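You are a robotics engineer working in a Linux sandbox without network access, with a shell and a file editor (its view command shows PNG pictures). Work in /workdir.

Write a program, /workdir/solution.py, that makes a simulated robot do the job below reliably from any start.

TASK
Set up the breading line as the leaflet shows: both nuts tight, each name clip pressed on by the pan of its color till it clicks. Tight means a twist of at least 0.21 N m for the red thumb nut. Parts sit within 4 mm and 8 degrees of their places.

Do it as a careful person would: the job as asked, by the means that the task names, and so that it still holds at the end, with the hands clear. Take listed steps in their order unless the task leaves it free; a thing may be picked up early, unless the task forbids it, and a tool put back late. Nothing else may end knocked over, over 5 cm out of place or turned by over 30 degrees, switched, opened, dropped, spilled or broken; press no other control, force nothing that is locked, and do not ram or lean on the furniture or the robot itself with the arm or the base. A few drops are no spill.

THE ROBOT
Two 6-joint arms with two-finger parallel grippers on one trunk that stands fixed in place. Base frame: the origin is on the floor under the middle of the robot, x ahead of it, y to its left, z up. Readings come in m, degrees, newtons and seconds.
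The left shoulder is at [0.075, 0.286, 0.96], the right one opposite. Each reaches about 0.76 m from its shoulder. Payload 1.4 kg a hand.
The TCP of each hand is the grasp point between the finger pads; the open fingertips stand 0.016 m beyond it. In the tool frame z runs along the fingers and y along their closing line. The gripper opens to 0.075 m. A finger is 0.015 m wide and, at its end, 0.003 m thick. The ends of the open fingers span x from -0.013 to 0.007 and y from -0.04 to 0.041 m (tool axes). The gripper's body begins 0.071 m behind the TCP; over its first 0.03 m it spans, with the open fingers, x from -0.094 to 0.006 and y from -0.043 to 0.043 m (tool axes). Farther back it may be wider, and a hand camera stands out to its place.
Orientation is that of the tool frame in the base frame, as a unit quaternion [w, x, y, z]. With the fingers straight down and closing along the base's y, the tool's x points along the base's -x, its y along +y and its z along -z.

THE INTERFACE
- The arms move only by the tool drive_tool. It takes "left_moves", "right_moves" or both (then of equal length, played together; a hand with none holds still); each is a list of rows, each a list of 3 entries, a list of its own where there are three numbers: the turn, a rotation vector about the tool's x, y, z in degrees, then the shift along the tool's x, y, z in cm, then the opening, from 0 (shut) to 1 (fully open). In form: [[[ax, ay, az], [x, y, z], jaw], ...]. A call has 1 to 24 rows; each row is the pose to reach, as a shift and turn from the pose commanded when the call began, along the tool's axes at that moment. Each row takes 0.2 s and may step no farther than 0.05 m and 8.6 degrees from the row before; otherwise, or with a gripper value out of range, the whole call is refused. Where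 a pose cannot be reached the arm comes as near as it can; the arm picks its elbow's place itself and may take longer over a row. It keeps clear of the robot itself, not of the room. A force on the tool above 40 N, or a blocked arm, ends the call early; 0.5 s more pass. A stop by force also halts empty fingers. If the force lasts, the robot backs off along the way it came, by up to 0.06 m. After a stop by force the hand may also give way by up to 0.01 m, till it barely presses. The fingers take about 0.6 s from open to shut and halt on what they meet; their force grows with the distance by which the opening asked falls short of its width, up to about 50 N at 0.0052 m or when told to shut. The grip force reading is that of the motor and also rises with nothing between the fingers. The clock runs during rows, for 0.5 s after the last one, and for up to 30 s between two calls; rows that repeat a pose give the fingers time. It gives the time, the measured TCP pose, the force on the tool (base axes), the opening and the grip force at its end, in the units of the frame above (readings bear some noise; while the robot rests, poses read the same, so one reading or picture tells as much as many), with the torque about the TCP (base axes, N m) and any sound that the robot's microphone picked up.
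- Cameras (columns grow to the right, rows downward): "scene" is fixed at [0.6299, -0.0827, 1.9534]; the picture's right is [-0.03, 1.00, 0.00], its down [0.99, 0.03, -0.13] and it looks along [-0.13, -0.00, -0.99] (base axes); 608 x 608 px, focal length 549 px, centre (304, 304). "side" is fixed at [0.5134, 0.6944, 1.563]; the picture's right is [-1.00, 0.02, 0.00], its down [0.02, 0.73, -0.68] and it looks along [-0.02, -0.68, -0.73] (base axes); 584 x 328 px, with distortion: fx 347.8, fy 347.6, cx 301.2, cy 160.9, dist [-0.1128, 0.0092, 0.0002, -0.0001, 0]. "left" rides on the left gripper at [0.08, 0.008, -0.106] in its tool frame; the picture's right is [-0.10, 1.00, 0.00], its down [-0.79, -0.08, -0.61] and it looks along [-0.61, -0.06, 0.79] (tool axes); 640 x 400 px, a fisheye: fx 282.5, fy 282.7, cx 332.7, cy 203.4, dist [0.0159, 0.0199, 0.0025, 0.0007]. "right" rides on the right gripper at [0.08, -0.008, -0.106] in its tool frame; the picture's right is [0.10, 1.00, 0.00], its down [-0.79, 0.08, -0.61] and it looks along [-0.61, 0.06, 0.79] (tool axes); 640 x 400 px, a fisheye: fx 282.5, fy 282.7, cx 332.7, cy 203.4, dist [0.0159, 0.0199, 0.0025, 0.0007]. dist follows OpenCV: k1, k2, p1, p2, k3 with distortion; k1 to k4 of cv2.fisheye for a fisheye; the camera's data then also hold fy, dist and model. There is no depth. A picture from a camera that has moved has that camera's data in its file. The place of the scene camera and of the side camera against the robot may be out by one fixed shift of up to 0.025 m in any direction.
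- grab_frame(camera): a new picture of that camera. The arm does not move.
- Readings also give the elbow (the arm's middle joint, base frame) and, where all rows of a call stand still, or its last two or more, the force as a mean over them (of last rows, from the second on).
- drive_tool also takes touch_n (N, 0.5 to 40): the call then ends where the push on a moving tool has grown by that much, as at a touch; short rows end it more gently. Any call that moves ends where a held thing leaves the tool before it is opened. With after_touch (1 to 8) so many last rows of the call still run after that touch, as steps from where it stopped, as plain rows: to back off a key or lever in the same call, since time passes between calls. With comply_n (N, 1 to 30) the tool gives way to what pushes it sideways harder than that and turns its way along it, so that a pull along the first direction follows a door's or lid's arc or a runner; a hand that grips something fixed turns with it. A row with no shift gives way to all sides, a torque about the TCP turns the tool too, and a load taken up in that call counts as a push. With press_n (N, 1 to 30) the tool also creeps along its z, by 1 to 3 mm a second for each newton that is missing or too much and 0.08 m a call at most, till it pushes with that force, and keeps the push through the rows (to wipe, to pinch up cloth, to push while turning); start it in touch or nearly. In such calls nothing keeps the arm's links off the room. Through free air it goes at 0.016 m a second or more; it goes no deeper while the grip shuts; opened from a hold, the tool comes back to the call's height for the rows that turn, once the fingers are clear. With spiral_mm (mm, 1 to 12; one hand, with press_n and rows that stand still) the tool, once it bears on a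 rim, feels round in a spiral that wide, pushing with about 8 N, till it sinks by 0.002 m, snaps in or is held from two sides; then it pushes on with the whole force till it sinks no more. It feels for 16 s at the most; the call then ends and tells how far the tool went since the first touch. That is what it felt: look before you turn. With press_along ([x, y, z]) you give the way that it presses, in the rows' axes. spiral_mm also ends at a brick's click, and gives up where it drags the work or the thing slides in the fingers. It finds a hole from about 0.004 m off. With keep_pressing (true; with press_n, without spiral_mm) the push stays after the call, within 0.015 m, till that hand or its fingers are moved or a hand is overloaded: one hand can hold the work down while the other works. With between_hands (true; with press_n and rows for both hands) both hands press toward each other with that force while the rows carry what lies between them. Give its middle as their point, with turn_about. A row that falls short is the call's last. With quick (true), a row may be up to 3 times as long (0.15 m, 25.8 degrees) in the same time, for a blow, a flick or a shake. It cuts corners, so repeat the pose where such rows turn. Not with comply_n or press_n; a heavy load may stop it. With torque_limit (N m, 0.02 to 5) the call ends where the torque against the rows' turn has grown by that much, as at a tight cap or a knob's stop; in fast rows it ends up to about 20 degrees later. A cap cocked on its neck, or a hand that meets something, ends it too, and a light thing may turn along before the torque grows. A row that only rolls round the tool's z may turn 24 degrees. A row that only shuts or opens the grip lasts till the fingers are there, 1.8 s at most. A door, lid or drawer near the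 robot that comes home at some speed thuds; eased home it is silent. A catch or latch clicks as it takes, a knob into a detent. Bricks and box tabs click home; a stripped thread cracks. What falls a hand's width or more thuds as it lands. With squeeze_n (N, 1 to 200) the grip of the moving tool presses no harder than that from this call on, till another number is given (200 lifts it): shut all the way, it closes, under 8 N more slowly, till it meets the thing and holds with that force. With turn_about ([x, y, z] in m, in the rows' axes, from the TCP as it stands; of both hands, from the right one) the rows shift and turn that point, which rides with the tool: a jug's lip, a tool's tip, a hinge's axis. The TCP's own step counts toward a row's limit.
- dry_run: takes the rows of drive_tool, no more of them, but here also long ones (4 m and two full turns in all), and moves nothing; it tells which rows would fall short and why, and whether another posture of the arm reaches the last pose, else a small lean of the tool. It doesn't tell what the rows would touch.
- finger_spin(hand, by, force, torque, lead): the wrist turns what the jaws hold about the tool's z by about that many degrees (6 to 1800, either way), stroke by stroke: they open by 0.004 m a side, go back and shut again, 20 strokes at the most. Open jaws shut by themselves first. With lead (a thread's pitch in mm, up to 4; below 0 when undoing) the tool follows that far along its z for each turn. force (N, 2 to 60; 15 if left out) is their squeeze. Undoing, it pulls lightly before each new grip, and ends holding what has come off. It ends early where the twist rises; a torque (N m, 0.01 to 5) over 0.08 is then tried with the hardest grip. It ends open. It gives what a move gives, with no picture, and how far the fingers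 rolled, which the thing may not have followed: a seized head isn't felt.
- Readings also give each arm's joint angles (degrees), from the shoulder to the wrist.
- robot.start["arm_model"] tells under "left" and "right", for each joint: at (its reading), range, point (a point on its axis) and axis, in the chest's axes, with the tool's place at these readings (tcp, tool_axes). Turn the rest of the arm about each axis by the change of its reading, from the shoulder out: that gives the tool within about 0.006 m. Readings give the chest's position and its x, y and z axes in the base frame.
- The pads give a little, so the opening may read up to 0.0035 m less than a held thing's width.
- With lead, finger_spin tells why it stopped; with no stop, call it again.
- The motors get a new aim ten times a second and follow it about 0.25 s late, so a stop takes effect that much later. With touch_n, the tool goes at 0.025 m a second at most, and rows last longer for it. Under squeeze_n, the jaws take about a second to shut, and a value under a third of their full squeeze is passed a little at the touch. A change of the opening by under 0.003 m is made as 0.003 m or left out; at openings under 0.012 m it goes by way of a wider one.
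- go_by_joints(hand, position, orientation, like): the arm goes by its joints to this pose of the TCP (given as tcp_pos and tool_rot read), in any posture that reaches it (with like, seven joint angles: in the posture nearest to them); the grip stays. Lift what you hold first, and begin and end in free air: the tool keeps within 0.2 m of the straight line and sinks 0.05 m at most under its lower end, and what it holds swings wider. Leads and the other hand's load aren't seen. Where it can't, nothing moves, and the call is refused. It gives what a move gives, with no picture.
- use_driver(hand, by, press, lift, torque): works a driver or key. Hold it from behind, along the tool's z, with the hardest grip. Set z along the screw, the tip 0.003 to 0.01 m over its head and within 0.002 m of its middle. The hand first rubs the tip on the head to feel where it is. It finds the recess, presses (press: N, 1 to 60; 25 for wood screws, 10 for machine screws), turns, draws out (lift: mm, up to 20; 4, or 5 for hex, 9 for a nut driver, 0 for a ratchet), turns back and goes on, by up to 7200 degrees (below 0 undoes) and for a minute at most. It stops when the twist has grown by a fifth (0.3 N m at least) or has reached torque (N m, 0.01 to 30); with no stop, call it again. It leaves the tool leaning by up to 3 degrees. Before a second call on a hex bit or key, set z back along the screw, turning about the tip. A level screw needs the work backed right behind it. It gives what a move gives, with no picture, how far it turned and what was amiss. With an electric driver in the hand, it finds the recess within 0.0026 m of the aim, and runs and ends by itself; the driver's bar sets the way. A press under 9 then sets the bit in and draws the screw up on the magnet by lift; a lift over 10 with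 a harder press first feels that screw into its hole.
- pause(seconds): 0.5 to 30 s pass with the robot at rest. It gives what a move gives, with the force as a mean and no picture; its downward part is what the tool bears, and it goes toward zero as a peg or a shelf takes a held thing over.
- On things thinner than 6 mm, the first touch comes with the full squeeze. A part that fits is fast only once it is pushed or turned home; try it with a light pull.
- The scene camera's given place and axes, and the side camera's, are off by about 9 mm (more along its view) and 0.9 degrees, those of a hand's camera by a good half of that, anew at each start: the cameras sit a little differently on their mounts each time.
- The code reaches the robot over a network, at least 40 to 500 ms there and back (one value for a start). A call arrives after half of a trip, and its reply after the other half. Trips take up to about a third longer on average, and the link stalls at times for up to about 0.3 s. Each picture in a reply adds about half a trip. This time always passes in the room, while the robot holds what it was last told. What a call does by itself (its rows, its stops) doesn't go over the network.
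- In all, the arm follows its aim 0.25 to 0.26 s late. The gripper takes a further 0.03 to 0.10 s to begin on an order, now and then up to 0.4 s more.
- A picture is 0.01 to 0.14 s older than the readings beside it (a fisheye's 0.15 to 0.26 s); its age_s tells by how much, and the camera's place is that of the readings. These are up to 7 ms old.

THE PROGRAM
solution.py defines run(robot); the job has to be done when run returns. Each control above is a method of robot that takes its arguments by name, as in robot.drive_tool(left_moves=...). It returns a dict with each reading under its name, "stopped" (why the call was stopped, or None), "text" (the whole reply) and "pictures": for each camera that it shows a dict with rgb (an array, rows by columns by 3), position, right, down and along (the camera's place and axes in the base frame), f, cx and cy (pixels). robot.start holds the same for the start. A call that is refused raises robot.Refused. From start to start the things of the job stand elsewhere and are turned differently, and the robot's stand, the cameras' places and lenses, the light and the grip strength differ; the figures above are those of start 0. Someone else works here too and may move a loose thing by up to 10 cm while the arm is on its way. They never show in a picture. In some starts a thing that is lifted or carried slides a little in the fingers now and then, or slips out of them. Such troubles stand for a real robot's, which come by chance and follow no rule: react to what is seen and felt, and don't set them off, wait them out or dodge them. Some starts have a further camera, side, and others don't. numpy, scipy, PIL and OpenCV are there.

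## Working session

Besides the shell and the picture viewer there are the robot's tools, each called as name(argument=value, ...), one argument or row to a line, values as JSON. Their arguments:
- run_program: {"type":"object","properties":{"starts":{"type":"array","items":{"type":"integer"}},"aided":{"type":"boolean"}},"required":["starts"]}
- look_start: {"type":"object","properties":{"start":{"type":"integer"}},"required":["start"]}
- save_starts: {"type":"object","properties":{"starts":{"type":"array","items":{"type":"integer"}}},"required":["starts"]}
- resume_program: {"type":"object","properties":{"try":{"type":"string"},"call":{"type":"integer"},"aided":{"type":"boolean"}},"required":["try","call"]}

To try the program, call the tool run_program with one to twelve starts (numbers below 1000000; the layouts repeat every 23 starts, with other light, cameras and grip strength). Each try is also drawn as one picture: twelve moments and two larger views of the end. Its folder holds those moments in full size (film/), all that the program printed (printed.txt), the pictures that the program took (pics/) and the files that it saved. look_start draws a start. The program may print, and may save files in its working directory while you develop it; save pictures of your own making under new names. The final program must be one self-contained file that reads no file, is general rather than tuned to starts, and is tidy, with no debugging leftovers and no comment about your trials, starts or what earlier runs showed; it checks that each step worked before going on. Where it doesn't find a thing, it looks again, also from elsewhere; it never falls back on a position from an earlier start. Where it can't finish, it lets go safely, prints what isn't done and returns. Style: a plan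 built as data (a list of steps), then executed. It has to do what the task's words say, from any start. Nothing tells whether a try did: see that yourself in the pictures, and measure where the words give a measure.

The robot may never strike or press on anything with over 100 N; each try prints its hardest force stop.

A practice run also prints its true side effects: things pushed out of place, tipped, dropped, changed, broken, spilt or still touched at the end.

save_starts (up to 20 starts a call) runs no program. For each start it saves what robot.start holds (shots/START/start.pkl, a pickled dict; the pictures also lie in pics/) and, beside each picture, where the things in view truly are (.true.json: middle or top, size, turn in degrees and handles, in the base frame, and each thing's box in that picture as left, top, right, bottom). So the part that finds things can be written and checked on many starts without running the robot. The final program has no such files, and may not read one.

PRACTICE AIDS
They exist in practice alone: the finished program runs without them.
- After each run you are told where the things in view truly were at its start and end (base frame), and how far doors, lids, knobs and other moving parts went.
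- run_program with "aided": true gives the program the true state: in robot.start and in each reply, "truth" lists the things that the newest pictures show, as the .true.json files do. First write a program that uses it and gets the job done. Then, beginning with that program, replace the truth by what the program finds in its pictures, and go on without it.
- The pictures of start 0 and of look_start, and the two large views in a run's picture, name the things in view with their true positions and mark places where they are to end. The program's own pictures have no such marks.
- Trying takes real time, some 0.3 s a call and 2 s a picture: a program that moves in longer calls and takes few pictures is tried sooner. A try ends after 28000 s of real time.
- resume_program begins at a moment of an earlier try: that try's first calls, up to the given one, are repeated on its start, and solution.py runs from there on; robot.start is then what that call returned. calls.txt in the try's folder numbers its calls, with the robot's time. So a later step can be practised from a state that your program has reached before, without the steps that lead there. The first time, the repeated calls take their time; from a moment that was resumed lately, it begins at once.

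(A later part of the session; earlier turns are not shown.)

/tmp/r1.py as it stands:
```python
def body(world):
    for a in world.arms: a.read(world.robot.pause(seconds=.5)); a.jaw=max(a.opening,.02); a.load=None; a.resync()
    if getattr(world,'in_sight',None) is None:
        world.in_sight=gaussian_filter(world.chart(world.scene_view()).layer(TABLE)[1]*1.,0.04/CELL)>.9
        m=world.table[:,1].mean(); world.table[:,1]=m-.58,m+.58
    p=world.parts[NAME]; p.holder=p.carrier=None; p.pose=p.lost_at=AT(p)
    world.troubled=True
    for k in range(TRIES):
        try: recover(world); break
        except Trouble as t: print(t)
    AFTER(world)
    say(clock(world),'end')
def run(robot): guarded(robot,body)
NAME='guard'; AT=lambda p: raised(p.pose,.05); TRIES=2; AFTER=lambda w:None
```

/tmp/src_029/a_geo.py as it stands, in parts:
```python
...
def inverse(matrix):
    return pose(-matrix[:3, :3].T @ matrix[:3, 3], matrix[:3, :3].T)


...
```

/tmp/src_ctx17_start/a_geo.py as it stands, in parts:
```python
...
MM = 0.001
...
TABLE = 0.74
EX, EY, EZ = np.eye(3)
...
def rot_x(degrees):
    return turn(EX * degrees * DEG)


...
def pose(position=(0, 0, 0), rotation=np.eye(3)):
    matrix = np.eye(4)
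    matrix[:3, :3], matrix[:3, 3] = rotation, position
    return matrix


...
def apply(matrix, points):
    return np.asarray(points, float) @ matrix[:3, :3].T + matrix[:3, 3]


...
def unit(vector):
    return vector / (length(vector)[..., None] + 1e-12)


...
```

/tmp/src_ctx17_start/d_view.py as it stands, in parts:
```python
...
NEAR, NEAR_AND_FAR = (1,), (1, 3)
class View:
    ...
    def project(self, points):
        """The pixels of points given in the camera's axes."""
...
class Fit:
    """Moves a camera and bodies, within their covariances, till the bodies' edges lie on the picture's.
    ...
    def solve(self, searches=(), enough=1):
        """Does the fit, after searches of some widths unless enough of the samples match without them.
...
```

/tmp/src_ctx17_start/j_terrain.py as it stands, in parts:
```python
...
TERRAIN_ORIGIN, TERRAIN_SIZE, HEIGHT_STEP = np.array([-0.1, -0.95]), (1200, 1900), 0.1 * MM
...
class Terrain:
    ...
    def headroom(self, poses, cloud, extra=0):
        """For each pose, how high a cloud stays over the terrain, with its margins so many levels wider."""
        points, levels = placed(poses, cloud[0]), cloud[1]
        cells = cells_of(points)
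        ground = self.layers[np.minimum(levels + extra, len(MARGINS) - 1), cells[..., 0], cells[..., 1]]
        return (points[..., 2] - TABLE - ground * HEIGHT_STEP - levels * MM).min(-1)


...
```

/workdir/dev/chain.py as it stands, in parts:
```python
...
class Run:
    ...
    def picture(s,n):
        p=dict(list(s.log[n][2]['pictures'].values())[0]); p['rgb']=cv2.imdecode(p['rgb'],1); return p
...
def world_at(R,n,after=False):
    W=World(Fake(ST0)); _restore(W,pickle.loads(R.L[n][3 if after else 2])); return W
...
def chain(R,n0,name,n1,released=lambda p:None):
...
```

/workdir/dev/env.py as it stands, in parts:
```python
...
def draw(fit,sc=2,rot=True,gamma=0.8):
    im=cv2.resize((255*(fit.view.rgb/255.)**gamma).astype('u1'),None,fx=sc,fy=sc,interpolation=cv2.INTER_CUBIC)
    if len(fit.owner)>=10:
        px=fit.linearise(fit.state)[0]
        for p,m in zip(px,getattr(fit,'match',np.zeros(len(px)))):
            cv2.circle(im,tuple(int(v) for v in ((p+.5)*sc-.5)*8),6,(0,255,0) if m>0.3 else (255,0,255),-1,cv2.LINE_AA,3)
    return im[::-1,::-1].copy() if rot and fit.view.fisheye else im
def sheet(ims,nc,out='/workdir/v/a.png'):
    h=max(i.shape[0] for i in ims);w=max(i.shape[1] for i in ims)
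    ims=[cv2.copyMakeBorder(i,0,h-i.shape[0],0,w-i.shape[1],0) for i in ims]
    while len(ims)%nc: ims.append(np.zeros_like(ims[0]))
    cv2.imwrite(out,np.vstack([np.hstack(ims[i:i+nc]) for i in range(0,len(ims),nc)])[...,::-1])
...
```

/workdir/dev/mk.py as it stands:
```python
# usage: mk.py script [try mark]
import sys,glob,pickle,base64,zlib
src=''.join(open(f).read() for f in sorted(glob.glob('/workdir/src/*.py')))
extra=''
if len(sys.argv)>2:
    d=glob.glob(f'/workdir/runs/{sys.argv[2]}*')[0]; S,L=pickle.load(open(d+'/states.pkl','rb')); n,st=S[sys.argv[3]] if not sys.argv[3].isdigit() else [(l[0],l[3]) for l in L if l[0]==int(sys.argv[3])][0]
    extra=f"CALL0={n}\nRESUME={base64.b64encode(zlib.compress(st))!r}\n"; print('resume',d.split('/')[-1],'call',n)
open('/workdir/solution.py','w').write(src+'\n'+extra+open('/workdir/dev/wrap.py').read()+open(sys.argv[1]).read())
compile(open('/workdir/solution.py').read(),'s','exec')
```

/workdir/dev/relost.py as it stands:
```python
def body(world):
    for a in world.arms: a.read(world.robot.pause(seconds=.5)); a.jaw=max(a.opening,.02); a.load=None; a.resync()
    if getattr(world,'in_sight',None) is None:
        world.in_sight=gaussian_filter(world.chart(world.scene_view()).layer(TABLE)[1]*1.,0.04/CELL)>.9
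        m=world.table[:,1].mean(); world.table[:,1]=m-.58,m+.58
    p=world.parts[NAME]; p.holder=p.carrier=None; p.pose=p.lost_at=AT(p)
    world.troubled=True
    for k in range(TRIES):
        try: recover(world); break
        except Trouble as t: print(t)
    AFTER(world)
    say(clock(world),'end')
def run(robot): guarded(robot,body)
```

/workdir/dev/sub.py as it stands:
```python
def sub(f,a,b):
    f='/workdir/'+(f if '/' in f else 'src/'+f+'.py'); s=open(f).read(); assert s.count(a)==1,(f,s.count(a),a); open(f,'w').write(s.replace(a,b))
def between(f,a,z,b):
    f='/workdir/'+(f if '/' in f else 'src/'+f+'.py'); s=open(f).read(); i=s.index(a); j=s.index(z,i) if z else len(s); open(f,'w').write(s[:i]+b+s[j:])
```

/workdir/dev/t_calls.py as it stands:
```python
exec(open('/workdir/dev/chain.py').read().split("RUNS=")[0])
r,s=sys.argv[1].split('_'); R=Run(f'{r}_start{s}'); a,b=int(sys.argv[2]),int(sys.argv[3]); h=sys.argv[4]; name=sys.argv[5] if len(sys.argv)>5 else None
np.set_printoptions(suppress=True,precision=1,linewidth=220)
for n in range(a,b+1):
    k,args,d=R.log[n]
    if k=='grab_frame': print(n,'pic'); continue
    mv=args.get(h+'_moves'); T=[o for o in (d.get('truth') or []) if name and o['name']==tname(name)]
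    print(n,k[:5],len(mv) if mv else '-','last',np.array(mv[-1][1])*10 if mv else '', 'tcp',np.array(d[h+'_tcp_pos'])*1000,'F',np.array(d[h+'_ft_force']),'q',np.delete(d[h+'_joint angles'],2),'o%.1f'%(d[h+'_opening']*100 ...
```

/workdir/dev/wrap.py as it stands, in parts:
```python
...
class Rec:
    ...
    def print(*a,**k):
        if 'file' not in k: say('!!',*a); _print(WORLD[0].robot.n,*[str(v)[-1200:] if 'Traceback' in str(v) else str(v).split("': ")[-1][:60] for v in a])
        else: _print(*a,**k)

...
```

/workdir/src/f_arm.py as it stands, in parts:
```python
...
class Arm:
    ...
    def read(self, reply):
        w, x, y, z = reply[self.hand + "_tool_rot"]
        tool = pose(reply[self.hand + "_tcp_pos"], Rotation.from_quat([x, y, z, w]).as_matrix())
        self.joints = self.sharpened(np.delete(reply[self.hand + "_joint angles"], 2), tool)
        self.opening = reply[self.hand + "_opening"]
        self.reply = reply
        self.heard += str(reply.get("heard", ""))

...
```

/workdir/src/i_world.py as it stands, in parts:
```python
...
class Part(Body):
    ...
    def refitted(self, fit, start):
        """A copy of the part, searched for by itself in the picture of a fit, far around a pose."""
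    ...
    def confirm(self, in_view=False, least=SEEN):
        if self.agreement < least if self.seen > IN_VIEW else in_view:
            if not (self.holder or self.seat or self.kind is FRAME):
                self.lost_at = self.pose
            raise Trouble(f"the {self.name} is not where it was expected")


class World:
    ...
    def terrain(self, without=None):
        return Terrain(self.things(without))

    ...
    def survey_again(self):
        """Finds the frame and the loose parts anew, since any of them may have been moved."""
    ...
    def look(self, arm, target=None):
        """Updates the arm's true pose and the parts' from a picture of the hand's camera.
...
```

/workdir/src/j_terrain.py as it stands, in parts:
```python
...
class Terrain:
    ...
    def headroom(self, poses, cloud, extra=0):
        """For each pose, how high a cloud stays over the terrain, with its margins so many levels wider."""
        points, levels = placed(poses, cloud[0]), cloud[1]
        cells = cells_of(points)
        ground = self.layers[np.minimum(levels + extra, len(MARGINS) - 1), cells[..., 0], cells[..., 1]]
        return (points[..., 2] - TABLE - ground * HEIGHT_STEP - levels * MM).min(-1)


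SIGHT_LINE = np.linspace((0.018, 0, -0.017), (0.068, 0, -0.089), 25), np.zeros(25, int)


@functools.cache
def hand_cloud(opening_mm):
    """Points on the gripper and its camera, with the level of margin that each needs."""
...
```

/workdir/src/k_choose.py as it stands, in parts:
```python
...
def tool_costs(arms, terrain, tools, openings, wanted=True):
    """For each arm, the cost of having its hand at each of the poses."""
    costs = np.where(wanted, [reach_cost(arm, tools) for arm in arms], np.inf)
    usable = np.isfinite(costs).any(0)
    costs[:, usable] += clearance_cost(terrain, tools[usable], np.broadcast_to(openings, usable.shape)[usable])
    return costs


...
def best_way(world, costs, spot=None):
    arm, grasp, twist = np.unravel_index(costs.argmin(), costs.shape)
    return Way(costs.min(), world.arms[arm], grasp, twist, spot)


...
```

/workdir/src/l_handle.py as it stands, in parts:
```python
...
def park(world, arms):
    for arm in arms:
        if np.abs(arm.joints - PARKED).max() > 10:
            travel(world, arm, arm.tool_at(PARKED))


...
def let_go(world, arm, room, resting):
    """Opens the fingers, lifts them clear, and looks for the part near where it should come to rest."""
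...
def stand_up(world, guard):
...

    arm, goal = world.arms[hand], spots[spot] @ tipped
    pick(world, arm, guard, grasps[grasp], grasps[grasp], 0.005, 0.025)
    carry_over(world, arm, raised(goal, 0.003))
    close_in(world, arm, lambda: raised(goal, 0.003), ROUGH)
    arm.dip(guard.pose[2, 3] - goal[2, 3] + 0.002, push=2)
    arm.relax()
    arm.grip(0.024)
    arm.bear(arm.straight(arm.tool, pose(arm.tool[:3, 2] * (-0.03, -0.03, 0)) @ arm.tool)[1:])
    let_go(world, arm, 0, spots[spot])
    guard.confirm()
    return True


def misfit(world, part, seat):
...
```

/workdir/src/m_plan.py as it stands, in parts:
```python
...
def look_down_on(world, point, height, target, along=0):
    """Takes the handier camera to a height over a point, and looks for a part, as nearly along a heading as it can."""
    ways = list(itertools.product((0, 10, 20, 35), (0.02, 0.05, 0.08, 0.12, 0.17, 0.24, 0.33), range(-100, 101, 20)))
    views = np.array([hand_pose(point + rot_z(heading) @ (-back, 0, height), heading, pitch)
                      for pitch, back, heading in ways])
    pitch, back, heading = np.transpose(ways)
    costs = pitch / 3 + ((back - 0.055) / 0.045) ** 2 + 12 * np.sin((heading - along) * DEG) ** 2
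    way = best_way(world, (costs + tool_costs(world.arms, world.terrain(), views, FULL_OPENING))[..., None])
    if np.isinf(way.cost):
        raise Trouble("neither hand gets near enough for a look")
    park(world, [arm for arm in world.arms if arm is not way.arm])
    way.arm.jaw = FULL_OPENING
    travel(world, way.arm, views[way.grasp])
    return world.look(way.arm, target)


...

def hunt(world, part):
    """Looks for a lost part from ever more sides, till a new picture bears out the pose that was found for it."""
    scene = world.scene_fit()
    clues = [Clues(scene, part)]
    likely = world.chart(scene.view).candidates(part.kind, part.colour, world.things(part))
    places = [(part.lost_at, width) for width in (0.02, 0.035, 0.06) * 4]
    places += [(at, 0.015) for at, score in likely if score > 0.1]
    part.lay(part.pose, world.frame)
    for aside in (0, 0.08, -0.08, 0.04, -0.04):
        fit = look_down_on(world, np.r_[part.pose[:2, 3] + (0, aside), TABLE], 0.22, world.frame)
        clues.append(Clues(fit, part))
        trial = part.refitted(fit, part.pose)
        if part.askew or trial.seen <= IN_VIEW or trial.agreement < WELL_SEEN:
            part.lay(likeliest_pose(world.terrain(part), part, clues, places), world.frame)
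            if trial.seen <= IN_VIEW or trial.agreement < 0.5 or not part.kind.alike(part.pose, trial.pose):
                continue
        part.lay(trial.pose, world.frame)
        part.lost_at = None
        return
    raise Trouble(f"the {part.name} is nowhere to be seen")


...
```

```bash
cd /workdir && cut -c1-200 runs/066_start1014/trace.txt | tail -22; python dev/t_calls.py 066_1014 96 106 left guard | grep -v pic | cut -c1-200;
```

```text
  79  470s   look_down_on -> 
  79  470s    lay guard (-101 -150 z46 yaw4 tilt60)
             look 81 [ 0.   0.4 -0.3  0.1 -0.   0.1] frame 0.52/468 guard 0.22/202
  81  502s   look_down_on -> 
  81  502s    lay guard (-105 -150 z45 yaw4 tilt59)
  81  502s    lay guard (-108 -150 z47 yaw3 tilt57)
  81  502s   hunt -> guard (-108 -150 z47 yaw3 tilt57) TRUE(-105 -149 z15 yaw3 tilt94)
  81  502s stand_up 
             look 83 [ 1.8  0.8  0.2  0.  -0.2 -0.2] frame 0.66/493 guard 0.69/212
             look 85 [ 1.8  0.8  0.3 -0.  -0.2 -0.2] frame 0.66/442 guard 0.62/168
             look 87 [ 1.7  0.8  0.4 -0.  -0.3 -0.1] frame 0.65/428 guard 0.62/192
             look 92 [ 1.1  1.1  0.3  0.  -0.1 -0.1] frame 0.64/478 guard 0.54/117
  92  556s   pick -> open 5.4 off [-0.6 -0.4  0.6 -0.4  0.  -0.5] 0.54/117
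             look 95 [-0.7  2.1 -2.5 -0.3  0.3 -0.6] frame 0.58/11 guard 0.68/118
             look 98 [ 0.2  1.3 -1.1  0.   0.1 -0.4] frame 0.60/7 guard 0.70/117
  98  572s   close_in -> guard (-27.1 -191.6 z21.3 yaw-1.7 tilt28.0) 0.70/117 TRUE(-27 -170 z11 yaw-3 tilt27)
 102  582s let_go guard (-27.1 -191.6 z21.3 yaw-1.7 tilt28.0) 0.70/117 TRUE(-31 -197 z0 yaw-3 tilt0)
             look 106 [-0.6 -0.1 -0.5  0.1 -0.4 -0.3] frame 0.57/151 guard 0.67/190
 106  587s   let_go -> guard (-29.6 -199.7 z0.2 yaw-2.1 tilt0.1) 0.67/190 TRUE(-31 -197 z0 yaw-3 tilt0)
 106  587s   stand_up -> True guard (-29.6 -199.7 z0.2 yaw-2.1 tilt0.1) 0.67/190 TRUE(-31 -197 z0 yaw-3 tilt0)
 108  600s   recover -> 0.85 0.84 0.79 0.52 0.79 0.75 0.83 0.81 0.89 0.85 0.87 0.89 0.87 0.80
 108  600s end
96 drive 9 last [-1.   6.   1.7] tcp [451.2 125.9 773.6] F [-0.3 -0.5 -4.1] q [ 33.   42.8 143.8 -58.6 127.  110.7] o5.4  [489. 132. 786.] -90 31
97 drive 8 last [ 0.4 -2.9  0.1] tcp [454.6 125.2 777.8] F [ 0.6  0.3 -2.3] q [ 32.7  42.8 143.8 -60.2 126.7 110. ] o5.4  [492. 131. 791.] -90 30
99 drive 8 last [-10.8  36.    3.3] tcp [450.  127.1 766.8] F [-1.7  0.   3.8] q [ 32.8  44.3 143.8 -60.  126.5 110.6] o5.4  [488. 134. 781.] -90 31
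100 drive 4 last [  6.3 -23.4  -3.7] tcp [450.3 126.2 768.3] F [ 0.   0.4 -2.3] q [ 32.9  44.1 143.8 -60.  126.6 110.7] o5.4  [488. 134. 781.] -90 31
101 drive 2 last [ 0. -0. -0.] tcp [453.8 125.8 773.3] F [ 0.   0.8 -1.4] q [ 32.8  44.  143.7 -61.1 126.9 110.8] o24.3  [485. 133. 781.] -90 27
102 drive 12 last [  7.6  -5.4 -29.6] tcp [433.3 114.7 784.1] F [ 2.   0.3 -4.3] q [ 36.9  42.3 147.4 -63.6 129.9 114.5] o24.3  [510. 136. 755.] -84 94
103 drive 4 last [ 1.5 -0.8  4.5] tcp [433.5 114.8 784.3] F [ 0.   2.2 -2.9] q [ 36.9  42.4 147.4 -63.6 129.9 114.6] o24.3  [510. 136. 755.] -84 94
104 drive 2 last [-0.  0.  0.] tcp [433.8 115.1 784.4] F [ 0.4  0.3 -2.3] q [ 36.8  42.4 147.4 -63.7 129.8 114.6] o27.5  [510. 136. 755.] -84 94
105 drive 7 last [-3.6  0.3 -3.5] tcp [434.5 115.1 796.9] F [-0.9  0.4  0.7] q [ 36.7  38.9 148.1 -61.3 129.8 114.6] o27.5  [510. 136. 755.] -84 94
```

```bash
cd /workdir && export OMP_NUM_THREADS=1 OPENBLAS_NUM_THREADS=1; python - <<'E'
exec(open('/workdir/dev/sub.py').read())
sub('l_handle','''(-0.03, -0.03, 0)) @ arm.tool)[1:])''','''(-0.03, -0.03, 0)) @ arm.tool)[1:], -2 * EZ)''')
E
python dev/mk.py /tmp/r1.py 058_start1014 m24
```

```text
resume 058_start1014 call 24
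```

resume_program(
  try="057_start1014",
  call=67,
  aided=true,
)

```text
start 1014: the program ran to its end; ended at 387 s after 45 calls; force stops 0; side effects: none; picture: runs/067_start1014/film.png
truly, at the start (base frame, m): breading frame middle [0.667, 0.012, 0.778], turned -87.0 degrees; white breading pan middle [0.594, 0.389, 0.765], turned 1.0 degrees; yellow breading pan middle [0.789, 0.372, 0.765], turned -112.0 degrees; orange breading pan middle [0.46, 0.376, 0.765], turned -177.0 degrees; sifting grid middle [0.689, -0.257, 0.761], turned 94.0 degrees; draining grid middle [0.546, -0.282, 0.761], turned 21.0 degrees; drip bridge middle [0.474, -0.441, 0.755], turned -163.0 degrees; drip bridge middle [0.46, -0.25, 0.755], turned -1.0 degrees; fork cup middle [0.77, -0.384, 0.782], turned -160.0 degrees; splash guard middle [0.494, 0.053, 0.777], turned 92.0 degrees; starch name clip middle [0.424, 0.104, 0.747], turned -44.0 degrees; egg name clip middle [0.423, 0.171, 0.747], turned -71.0 degrees; crumbs name clip middle [0.42, 0.017, 0.747], turned -54.0 degrees; red thumb nut middle [0.547, 0.254, 0.748], turned -79.0 degrees; red thumb nut middle [0.502, -0.154, 0.748], turned -153.0 degrees
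truly, at the end (base frame, m): breading frame middle [0.667, 0.012, 0.778], turned -87.0 degrees; white breading pan middle [0.594, 0.389, 0.765], turned 1.0 degrees; yellow breading pan middle [0.789, 0.372, 0.765], turned -112.0 degrees; orange breading pan middle [0.46, 0.376, 0.765], turned -177.0 degrees; sifting grid middle [0.689, -0.257, 0.761], turned 94.0 degrees; draining grid middle [0.546, -0.282, 0.761], turned 21.0 degrees; drip bridge middle [0.474, -0.441, 0.755], turned -163.0 degrees; drip bridge middle [0.46, -0.25, 0.755], turned -1.0 degrees; fork cup middle [0.77, -0.384, 0.782], turned -160.0 degrees; splash guard middle [0.46, 0.133, 0.777], turned -89.0 degrees; starch name clip middle [0.418, 0.103, 0.747], turned -49.0 degrees; egg name clip middle [0.408, 0.166, 0.747], turned -78.0 degrees; crumbs name clip middle [0.42, 0.016, 0.747], turned -54.0 degrees; red thumb nut middle [0.547, 0.254, 0.748], turned -79.0 degrees; red thumb nut middle [0.415, -0.12, 0.748], turned -138.0 degrees
```

```bash
cd /workdir && cut -c1-200 runs/067_start1014/trace.txt | grep -v "look " | tail -9; (cat dev/relost.py; echo "NAME='nut 1'; AT=lambda p: pose((.473,.04,.8)); TRIES=2; AFTER=lambda w:None") > /tmp/r2.py; python dev/mk.py /tmp/r2.py 058_start1013 284
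```

```text
  36  280s   hunt -> guard (6 -223 z18 yaw1 tilt101) TRUE(6 -223 z21 yaw-179 tilt87)
  36  280s stand_up 
  48  331s   pick -> open 5.4 off [-0.7  2.9 -1.6 -2.3 -0.1  0.6] 0.74/187
  59  362s   close_in -> guard (-100.0 -171.8 z16.6 yaw178.1 tilt26.9) 0.59/193 TRUE(-100 -167 z12 yaw-3 tilt29)
  63  371s let_go guard (-100.0 -171.8 z16.6 yaw178.1 tilt26.9) 0.59/193 TRUE(-104 -199 z0 yaw-2 tilt0)
  67  376s   let_go -> guard (-105.1 -175.5 z-0.3 yaw178.8 tilt0.2) 0.55/213 TRUE(-104 -199 z0 yaw-2 tilt0)
  67  376s   stand_up -> True guard (-105.1 -175.5 z-0.3 yaw178.8 tilt0.2) 0.55/213 TRUE(-104 -199 z0 yaw-2 tilt0)
  69  387s   recover -> 0.85 0.84 0.79 0.52 0.79 0.74 0.83 0.81 0.89 0.84 0.81 0.62 0.63 0.80
  69  387s end
resume 058_start1013 call 284
```

resume_program(
  try="057_start1013",
  call=272,
  aided=true,
)

```text
start 1013: the program ran to its end; ended at 966 s after 36 calls; force stops 0; side effects: none; picture: runs/068_start1013/film.png
truly, at the start (base frame, m): breading frame middle [0.603, -0.205, 0.778], turned -91.0 degrees; white breading pan middle [0.579, 0.123, 0.765], turned 6.0 degrees; yellow breading pan middle [0.766, 0.255, 0.765], turned 29.0 degrees; orange breading pan middle [0.432, 0.171, 0.765], turned -1.0 degrees; sifting grid middle [0.804, -0.425, 0.761], turned -23.0 degrees; draining grid middle [0.595, -0.55, 0.761], turned 169.0 degrees; drip bridge middle [0.435, -0.434, 0.755], turned 86.0 degrees; drip bridge middle [0.42, -0.58, 0.755], turned 13.0 degrees; fork cup middle [0.495, -0.629, 0.782], turned -169.0 degrees; splash guard middle [0.443, -0.149, 0.777], turned -92.0 degrees; starch name clip middle [0.366, -0.165, 0.747], turned -83.0 degrees; egg name clip middle [0.369, -0.072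, 0.747], turned 103.0 degrees; crumbs name clip middle [0.366, -0.276, 0.747], turned 25.0 degrees; red thumb nut middle [0.473, 0.034, 0.748], turned 137.0 degrees; red thumb nut middle [0.437, -0.346, 0.748], turned 158.0 degrees
truly, at the end (base frame, m): 
302 the nut 1 is nowhere to be seen
320 the nut 1 is nowhere to be seen
```

```bash
cd /workdir && cut -c1-200 runs/068_start1013/trace.txt | tail -50
```

```text
 289  675s recover 
 290  675s hunt nut 1
 291  675s    lay nut 1 (-290 71 z9 yaw90 tilt0)
             look 294 [ 0.5 -0.6  0.5 -0.1 -0.2  0.3] frame 0.60/578 nut 1 0.58/42
 294  695s   look_down_on -> gu:0.60/136:1,0,1 nu:0.71/19:1,7,1
 294  695s    lay nut 1 (-290 71 z19 yaw-172 tilt5)
             look 296 [ 0.9  0.5  1.  -0.2 -0.2  0.3] frame 0.58/405 nut 1 0.58/42
 296  714s   look_down_on -> gu:0.62/121:0,0,1 nu:0.72/16:1,7,1
 296  714s    lay nut 1 (-292 72 z11 yaw-37 tilt171)
             look 298 [-0.7 -1.2 -0.5  0.  -0.   0. ] frame 0.56/487 nut 1 0.58/42
 298  740s   look_down_on -> gu:0.60/172:1,0,1 nu:0.76/22:0,7,1
 298  740s    lay nut 1 (-291 73 z12 yaw144 tilt19)
             look 300 [ 0.6 -0.9  0.6 -0.1 -0.1  0. ] frame 0.58/440 nut 1 0.58/42
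 300  768s   look_down_on -> gu:0.62/132:1,0,1 nu:0.76/19:0,7,1
 300  768s    lay nut 1 (-291 72 z18 yaw-59 tilt5)
             look 302 [-0.9 -0.9 -0.1 -0.   0.1 -0. ] frame 0.56/450 nut 1 0.58/42
 302  801s   look_down_on -> gu:0.62/160:1,0,1 nu:0.78/21:0,7,1
 302  801s    lay nut 1 (-292 72 z13 yaw14 tilt53)
!! the nut 1 is nowhere to be seen
 302  801s recover 
 308  843s hunt nut 1
 309  843s    lay nut 1 (-293 65 z9 yaw14 tilt0)
             look 312 [ 0.2 -0.2  0.1 -0.1 -0.1  0.1] frame 0.61/569 nut 1 0.58/42
 312  863s   look_down_on -> gu:0.60/138:1,0,0 nu:0.77/18:1,7,1
 312  863s    lay nut 1 (-291 71 z20 yaw-168 tilt7)
             look 314 [ 1.2  0.5  1.  -0.1 -0.2  0.2] frame 0.58/402 nut 1 0.58/42
 314  882s   look_down_on -> gu:0.62/122:1,0,0 nu:0.75/16:1,7,1
 314  882s    lay nut 1 (-287 71 z71 yaw26 tilt32)
             look 316 [-1.1 -0.7 -0.2  0.1  0.  -0. ] frame 0.58/528 nut 1 0.58/42
 316  905s   look_down_on -> gu:0.62/171:1,0,0 nu:0.77/21:1,7,1
 316  905s    lay nut 1 (-291 71 z17 yaw120 tilt8)
             look 318 [ 0.5 -0.6  0.5 -0.1 -0.  -0. ] frame 0.58/454 nut 1 0.58/42
 318  933s   look_down_on -> gu:0.62/132:1,0,0 nu:0.77/18:1,7,1
 318  933s    lay nut 1 (-291 74 z21 yaw138 tilt24)
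             look 320 [-1.  -0.1  0.1  0.1  0.1 -0.1] frame 0.54/470 nut 1 0.58/42
 320  966s   look_down_on -> gu:0.62/158:1,0,0 nu:0.77/20:1,7,1
 320  966s    lay nut 1 (-290 74 z13 yaw-2 tilt53)
!! the nut 1 is nowhere to be seen
 320  966s end
```

```bash
cd /workdir && export OMP_NUM_THREADS=1 OPENBLAS_NUM_THREADS=1; cat > dev/_t.py <<'E'
exec(open('/workdir/dev/chain.py').read().split("RUNS=")[0])
R=Run('068_start1013'); off=min(R.log)-285
print([ (o['centre'],o['tilt']) for n in sorted(R.log)[-30:] for o in (R.log[n][2].get('truth') or []) if 'nut' in o['name'] and o['centre'][1]>0][-1:])
ims=[]
for n in (294,296,298,300):
    W=world_at(R,n); p=W.parts['nut 1']; arm=[a for a in W.arms if a.hand==R.L[n][1]][0]
    W.robot.next={'pictures':{arm.hand:R.picture(n+off)}}; fit=W.look(arm,W.frame)
    for st in (W.frame.pose@pose((-.291,.071,0)),W.frame.pose@pose((-.291,.071,.016),rot_x(180))):
        t=p.refitted(fit,st); print(n,(inverse(W.frame.pose)@t.pose)[:3,3]/MM,'%.2f %d'%(t.agreement,t.seen))
    c=fit.view.project(apply(inverse(fit.camera),t.pose[:3,3])).astype(int)
    t=p.refitted(fit,W.frame.pose@pose((-.291,.071,0)))
    f=Fit(fit.view,fit.camera,np.zeros((6,6)),[t],fit.bodies).solve(NEAR); im=draw(f,4,False)
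    ims.append(im[max(c[1]*4-220,0):c[1]*4+220,c[0]*4-220:c[0]*4+220])
sheet(ims,4)
E
python dev/_t.py; sed -n 110,230p src/d_view.py
```

```text
[]
294 [-292.47   66.52   -0.01] 0.64 4
294 [-292.26   70.55   16.  ] 0.64 7
296 [-293.13   68.95   -0.46] 0.54 11
296 [-291.97   71.11   16.49] 0.48 15
298 [-290.05   67.79   -0.55] 0.60 6
298 [-291.94   62.44   14.51] 0.44 8
300 [-291.63   69.39   -0.95] 0.48 12
300 [-290.98   71.9    16.06] 0.45 15
        self.cov = self.prior
        self.camera = camera

    def poses(self, state):
        poses = [nudge(start, step[:6]) for start, step in zip(self.starts, state.reshape(-1, 9))]
        return poses[0], [at if k < 0 else poses[k] @ inverse(self.starts[k]) @ at
                          for k, at in zip(self.carriers, poses[1:])]

    def choose_samples(self):
        """Keeps the edge samples that nothing hides."""
        camera, poses = self.poses(self.state)
        eye, into_camera = camera[:3, 3], inverse(camera)
        edges = [body.shape.edges(apply(inverse(at), eye)) for body, at in zip(self.bodies, poses)]
        owner = np.concatenate([np.full(len(points), k) for k, (points, _) in enumerate(edges)])
        world = np.vstack([apply(at, points) for at, (points, _) in zip(poses, edges)])
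        keep = np.flatnonzero(self.view.shows(self.view.project(apply(into_camera, world))))
        for body, at in [*zip(self.bodies, poses), *((body, body.pose) for body in self.screens)]:
            keep = keep[~body.shape.hides(apply(inverse(at), eye), apply(inverse(at), world[keep]))]
        self.owner = owner[keep]
        self.points = np.vstack([points for points, _ in edges])[keep]
        self.steps = np.vstack([steps for _, steps in edges])[keep]

    def linearise(self, state):
        """The samples' pixels, normals and weights, and how the state moves them along the normals."""
        camera, poses = self.poses(state)
        at = np.array(poses)[self.owner]
        stretches = state.reshape(-1, 9)[1:, 6:] + [body.stretch for body in self.bodies]
        arm = np.einsum("nij,nj->ni", at[:, :3, :3], self.points * (1 + stretches[self.owner]))
        sight = arm + at[:, :3, 3] - camera[:3, 3]
        pixels = self.view.project(sight @ camera[:3, :3])
        slopes = np.stack([self.view.project((sight + 1e-5 * axis) @ camera[:3, :3]) - pixels
                           for axis in np.eye(3)], -1) / 1e-5
        along = np.einsum("nij,njk,nk->ni", slopes, at[:, :3, :3], self.steps)
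        normals = unit(along[:, ::-1] * (1, -1))
        push = np.einsum("ni,nij->nj", normals, slopes)
        swell = np.einsum("ni,nij->nj", push, at[:, :3, :3]) * self.points
        jacobian = np.zeros((len(pixels), len(poses) + 1, 9))
        jacobian[np.arange(len(pixels)), self.owner + 1] = np.c_[push, np.cross(arm, push), swell]
        jacobian[:, 0, :6] = -np.c_[push, np.cross(sight, push)]
        for k in set(self.carriers) - {-1}:
            riding = self.carriers[self.owner] == k
            lever = sight[riding] + camera[:3, 3] - [camera, *poses][k][:3, 3]
            jacobian[riding, k, :6] += np.c_[push[riding], np.cross(lever, push[riding])]
        return pixels, normals, np.minimum(length(along) / 5, 1.0), jacobian.reshape(len(pixels), -1)

    def search(self, width, draws=3000, best=5):
        """The most promising of many states drawn from the prior, with the camera's doubt so many times wider."""
        pixels, normals, weight, jacobian = self.linearise(self.state)
        weight = weight / np.sqrt(np.bincount(self.owner, weight))[self.owner]
        if width > 1:
            weight[self.carriers[self.owner] == 0] *= 1e-3
        random = np.random.default_rng(0)
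        pick = random.random(len(weight)) < weight * 500 / weight.sum()
        pixels, normals, jacobian = pixels[pick], normals[pick], jacobian[pick]
        white = random.standard_normal((draws, len(self.state))) * random.uniform(0.3, 1.3, (draws, 1))
        white[:, :6] *= width
        white[:, 6:] /= width
        steps = white @ np.linalg.cholesky(self.prior).T
        shifts = steps @ jacobian.T
        reach = int(np.clip(np.percentile(np.abs(shifts), 99), 6, 70))
        _, strength = self.view.edge_profiles(pixels, normals, reach)
        blur = 1 + 2 * max(2, reach // 4)
        strength = cv2.blur(cv2.dilate(strength, np.ones((1, blur), np.uint8)), (blur, 1))
        index = np.clip((shifts + reach) * 2 + 0.5, 0, 4 * reach).astype(int)
        return self.state + steps[np.argsort(-strength[np.arange(len(pixels)), index].sum(1))[:best]]

    def settle(self, state, widths):
        """Pulls the samples onto nearby edges, from ever nearer by. Gives the state and its score."""
        for width in widths:
            pixels, normals, weight, jacobian = self.linearise(state)
            offsets, strength = self.view.edge_profiles(pixels, normals, int(2 * width + 2))
            before, middle, after = strength[:, :-2], strength[:, 1:-1], strength[:, 2:]
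            peaks = middle * ((middle > before) & (middle >= after))
            places = offsets[1:-1] + 0.25 * ((after - before) / (2 * middle - before - after + 1e-6)).clip(-1, 1)
            for _ in range(3):
                pull = peaks * np.exp(-0.5 * (places / width) ** 2)
                total = pull.sum(1)
                miss = (pull * places).sum(1) / (total + 1e-9)
                trust = weight * total / (total + 0.3) / max(width, 0.8) ** 2
                normal = (jacobian.T * trust) @ jacobian + self.stiffness
                step = np.linalg.solve(normal, jacobian.T @ (trust * miss) - self.stiffness @ state)
                state = state + step
                places = places - (jacobian @ step)[:, None]
        self.cov, self.weight = inverse(normal), weight
        self.match = (peaks * np.exp(-0.5 * places ** 2)).max(1)
        return state, weight @ self.match - 0.25 * state @ self.stiffness @ state

    def solve(self, searches=(), enough=1):
        """Does the fit, after searches of some widths unless enough of the samples match without them.
        Writes the results to self.camera and the bodies."""
        self.choose_samples()
        if len(self.owner) >= 10:
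            tries = [self.settle(self.state, (4, 2.5, 1.5))]
            if self.weight @ self.match < enough * self.weight.sum():
                tries += [self.settle(state, (6, 4, 2.5, 1.5)) for width in searches for state in self.search(width)]
            self.state = max(tries, key=lambda outcome: outcome[1])[0]
            self.choose_samples()
        for body in self.bodies:
            body.seen = body.matched = 0.0
        self.score = 0.0
        if len(self.owner) >= 10:
            self.state, self.score = self.settle(self.state, (2, 1.4, 1.0, 0.8))
            self.camera, poses = self.poses(self.state)
            for k, (body, at) in enumerate(zip(self.bodies, poses)):
                own, block = self.owner == k, slice(9 * k + 9, 9 * k + 18)
                body.pose, body.cov = at, self.cov[block, block].copy()
                body.stretch = body.stretch + self.state[block][6:]
                body.seen, body.matched = self.weight[own].sum(), self.weight[own] @ self.match[own]
        return self

    def blank_others(self, body):
        """Takes the other bodies' edges out of the picture, so that they lend this one no support."""
        for k, other in enumerate(self.bodies):
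            if other is not body and other.seen:
                ends = self.points[self.owner == k, None] + self.steps[self.owner == k, None] * [[-0.5], [0.5]]
                lines = self.view.project(apply(inverse(self.camera) @ other.pose, ends))
                cv2.polylines(self.view.usable, lines.round().astype(np.int32), False, 0, 2)
```

View /workdir/v/a.png

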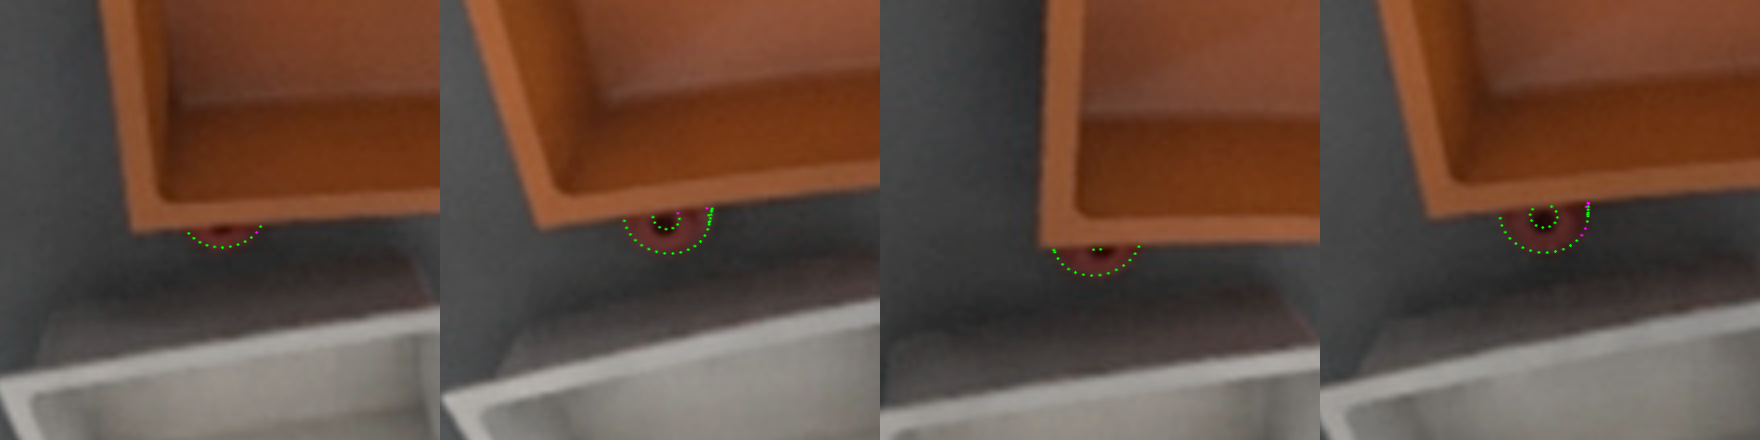

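```bash
cd /workdir && export OMP_NUM_THREADS=1 OPENBLAS_NUM_THREADS=1; grep -n "def placed" -A4 src/a_geo.py; python - <<'E'
exec(open('/workdir/dev/sub.py').read())
sub('j_terrain','''        return (points[..., 2] - TABLE - ground * HEIGHT_STEP - levels * MM).min(-1)
''','''        return (points[..., 2] - TABLE - ground * HEIGHT_STEP - levels * MM).min(-1)

    def hidden_share(self, points, eyes):
        """How many of the points the terrain hides from each of the eyes, from 0 to 1."""
        points = points[::1 + len(points) // 30, None]
        rays = points + unit(eyes[:, None, None] - points) * np.arange(0.006, 0.1, 0.003)[:, None]
        return (self.headroom(np.eye(4), (rays, 0)) < 0).mean(-1)
''')
sub('m_plan','''    way = best_way(world, (costs + tool_costs(''','''    if target.lost_at is not None:
        eyes = (views @ world.arms[0].mount)[:, :3, 3]
        costs += 15 * world.terrain(target).hidden_share(apply(target.pose, target.shape.points), eyes)
        target = world.frame
    way = best_way(world, (costs + tool_costs(''')
sub('m_plan','''    for aside in (0, 0.08, -0.08, 0.04, -0.04):
        fit = look_down_on(world, np.r_[part.pose[:2, 3] + (0, aside), TABLE], 0.22, world.frame)
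''','''    for aside, height, along in SEARCH_LOOKS:
        fit = look_down_on(world, np.r_[part.pose[:2, 3] + (0, aside), TABLE], height, part, along)
''')
sub('m_plan','''def hunt(world, part):''','''# How far aside of a lost part, how high over the table and along which heading a hand looks for it.
SEARCH_LOOKS = (0, 0.22, 0), (0.08, 0.22, 0), (-0.08, 0.22, 0), (0, 0.16, -60), (0, 0.16, 60), (0, 0.15, 0)


def hunt(world, part):''')
sub('l_handle','''    let_go(world, arm, 0, spots[spot])
    guard.confirm()
''','''    let_go(world, arm, 0, spots[spot])
    guard.confirm()
    park(world, [arm])
    world.survey_again()
''')
E
(cat dev/relost.py; echo "NAME='nut 1'; AT=lambda p: pose((.473,.04,.8)); TRIES=2; AFTER=lambda w:w.parts[NAME].lost_at is None and carry_out(w,5); MOST_TROUBLES=2") > /tmp/r2.py; python dev/mk.py /tmp/r2.py 058_start1013 284
```

```text
57:def placed(poses, points):
58-    """The points at each of the poses."""
59-    return points @ np.swapaxes(poses[..., :3, :3], -1, -2) + poses[..., None, :3, 3]
60-
61-
resume 058_start1013 call 284
```

resume_program(
  try="057_start1013",
  call=272,
  aided=true,
)

```text
start 1013: the program ran to its end; ended at 999 s after 39 calls; force stops 0; side effects: none; picture: runs/069_start1013/film.png
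truly, at the start (base frame, m): breading frame middle [0.603, -0.205, 0.778], turned -91.0 degrees; white breading pan middle [0.579, 0.123, 0.765], turned 6.0 degrees; yellow breading pan middle [0.766, 0.255, 0.765], turned 29.0 degrees; orange breading pan middle [0.432, 0.171, 0.765], turned -1.0 degrees; sifting grid middle [0.804, -0.425, 0.761], turned -23.0 degrees; draining grid middle [0.595, -0.55, 0.761], turned 169.0 degrees; drip bridge middle [0.435, -0.434, 0.755], turned 86.0 degrees; drip bridge middle [0.42, -0.58, 0.755], turned 13.0 degrees; fork cup middle [0.495, -0.629, 0.782], turned -169.0 degrees; splash guard middle [0.443, -0.149, 0.777], turned -92.0 degrees; starch name clip middle [0.366, -0.165, 0.747], turned -83.0 degrees; egg name clip middle [0.369, -0.072, 0.747], turned 103.0 degrees; crumbs name clip middle [0.366, -0.276, 0.747], turned 25.0 degrees; red thumb nut middle [0.473, 0.034, 0.748], turned 137.0 degrees; red thumb nut middle [0.437, -0.346, 0.748], turned 158.0 degrees
truly, at the end (base frame, m): 
302 the nut 1 lies where it cannot be taken
323 the nut 1 is nowhere to be seen
```

```bash
cd /workdir && cut -c1-200 runs/069_start1013/trace.txt | grep -v "  look "| tail -50
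```

```text
 289  675s recover 
 290  675s hunt nut 1
 291  675s    lay nut 1 (-290 71 z9 yaw90 tilt0)
 294  694s   look_down_on -> gu:0.65/130:1,0,1 nu:0.71/15:1,7,1
 294  694s    lay nut 1 (-292 71 z13 yaw10 tilt171)
 296  712s   look_down_on -> gu:0.66/127:0,0,1 nu:0.79/16:1,7,1
 296  712s    lay nut 1 (-292 71 z12 yaw-172 tilt168)
 298  735s   look_down_on -> gu:0.68/134:1,0,1 nu:0.78/20:0,7,1
 298  735s    lay nut 1 (-292 73 z12 yaw34 tilt28)
 300  762s   look_down_on -> gu:0.00/0:1,0,1 nu:0.00/0:0,7,1
 300  762s    lay nut 1 (-293 72 z11 yaw33 tilt172)
 302  795s   look_down_on -> gu:0.68/43:1,0,1 nu:0.00/0:0,7,1
 302  795s    lay nut 1 (-293 71 z13 yaw-130 tilt164)
 302  795s    lay nut 1 (-293 70 z10 yaw34 tilt175)
 302  795s   hunt -> nut 1 (-293 70 z10 yaw34 tilt175) unseen
!! the nut 1 lies where it cannot be taken
 302  795s recover 
 308  838s hunt nut 1
 309  838s    lay nut 1 (-293 70 z9 yaw34 tilt0)
 312  858s   look_down_on -> gu:0.67/154:1,0,1 nu:0.79/20:1,7,1
 312  858s    lay nut 1 (-341 -40 z65 yaw3 tilt85)
 314  876s   look_down_on -> gu:0.60/105:1,0,1 nu:0.74/15:1,7,1
 314  876s    lay nut 1 (-326 23 z20 yaw-179 tilt101)
 316  901s   look_down_on -> gu:0.64/51:1,0,1 nu:0.77/15:1,7,1
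 316  901s    lay nut 1 (-288 76 z56 yaw-124 tilt46)
 318  930s   look_down_on -> gu:0.53/2:1,0,1 nu:0.00/0:1,7,1
 318  930s    lay nut 1 (-324 22 z20 yaw44 tilt108)
 321  964s   look_down_on -> gu:0.67/82:1,0,1 nu:0.00/0:1,7,1
 321  964s    lay nut 1 (-326 22 z20 yaw-7 tilt106)
 323  999s   look_down_on -> gu:0.58/122:1,1,0 nu:0.74/19:1,7,1
 323  999s    lay nut 1 (-324 22 z20 yaw23 tilt108)
!! the nut 1 is nowhere to be seen
 323  999s end
```

```bash
cd /workdir && export OMP_NUM_THREADS=1 OPENBLAS_NUM_THREADS=1; cat > dev/_t.py <<'E'
exec(open('/workdir/dev/chain.py').read().split("RUNS=")[0])
R=Run('069_start1013'); off=min(R.log)-285
ims=[]
for n in (294,298,300,302,312,318,321,323):
    W=world_at(R,n); p=W.parts['nut 1']; arm=[a for a in W.arms if a.hand==R.L[n][1]][0]; p.askew=False
    W.robot.next={'pictures':{arm.hand:R.picture(n+off)}}; fit=W.look(arm,W.frame)
    for st in (W.frame.pose@pose((-.291,.071,0)),W.frame.pose@pose((-.291,.071,.016),rot_x(180))):
        t=p.refitted(fit,st); print(n,(inverse(W.frame.pose)@t.pose)[:3,3]/MM,'%.2f %d'%(t.agreement,t.seen))
    c=fit.view.project(apply(inverse(fit.camera),t.pose[:3,3])).astype(int)
    im=cv2.resize((255*(fit.view.rgb/255.)**.6).astype('u1'),None,fx=5,fy=5,interpolation=cv2.INTER_CUBIC)
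    ims.append(im[max(c[1]*5-180,0):c[1]*5+180,c[0]*5-180:c[0]*5+180])
sheet(ims,4)
E
python dev/_t.py
```

```text
294 [-292.59   68.38   -0.  ] 0.46 19
294 [-291.4    71.1    15.99] 0.42 30
298 [-291.3    68.62   -0.01] 0.56 15
298 [-291.77   71.56   15.99] 0.50 20
300 [-295.36   68.96    0.  ] 0.61 22
300 [-292.17   70.68   16.01] 0.58 33
302 [-295.35   70.13   -0.01] 0.61 29
302 [-292.19   70.51   16.01] 0.62 40
312 [-292.11   68.1    -0.  ] 0.47 16
312 [-291.94   70.69   16.  ] 0.43 26
318 [-295.74   68.51   -0.  ] 0.55 21
318 [-292.63   70.89   15.99] 0.58 31
321 [-290.35   69.5    -0.01] 0.52 20
321 [-291.69   71.66   16.01] 0.49 34
323 [-291.4    62.48   -0.01] 0.42 5
323 [-290.8    65.81   15.99] 0.45 6
```

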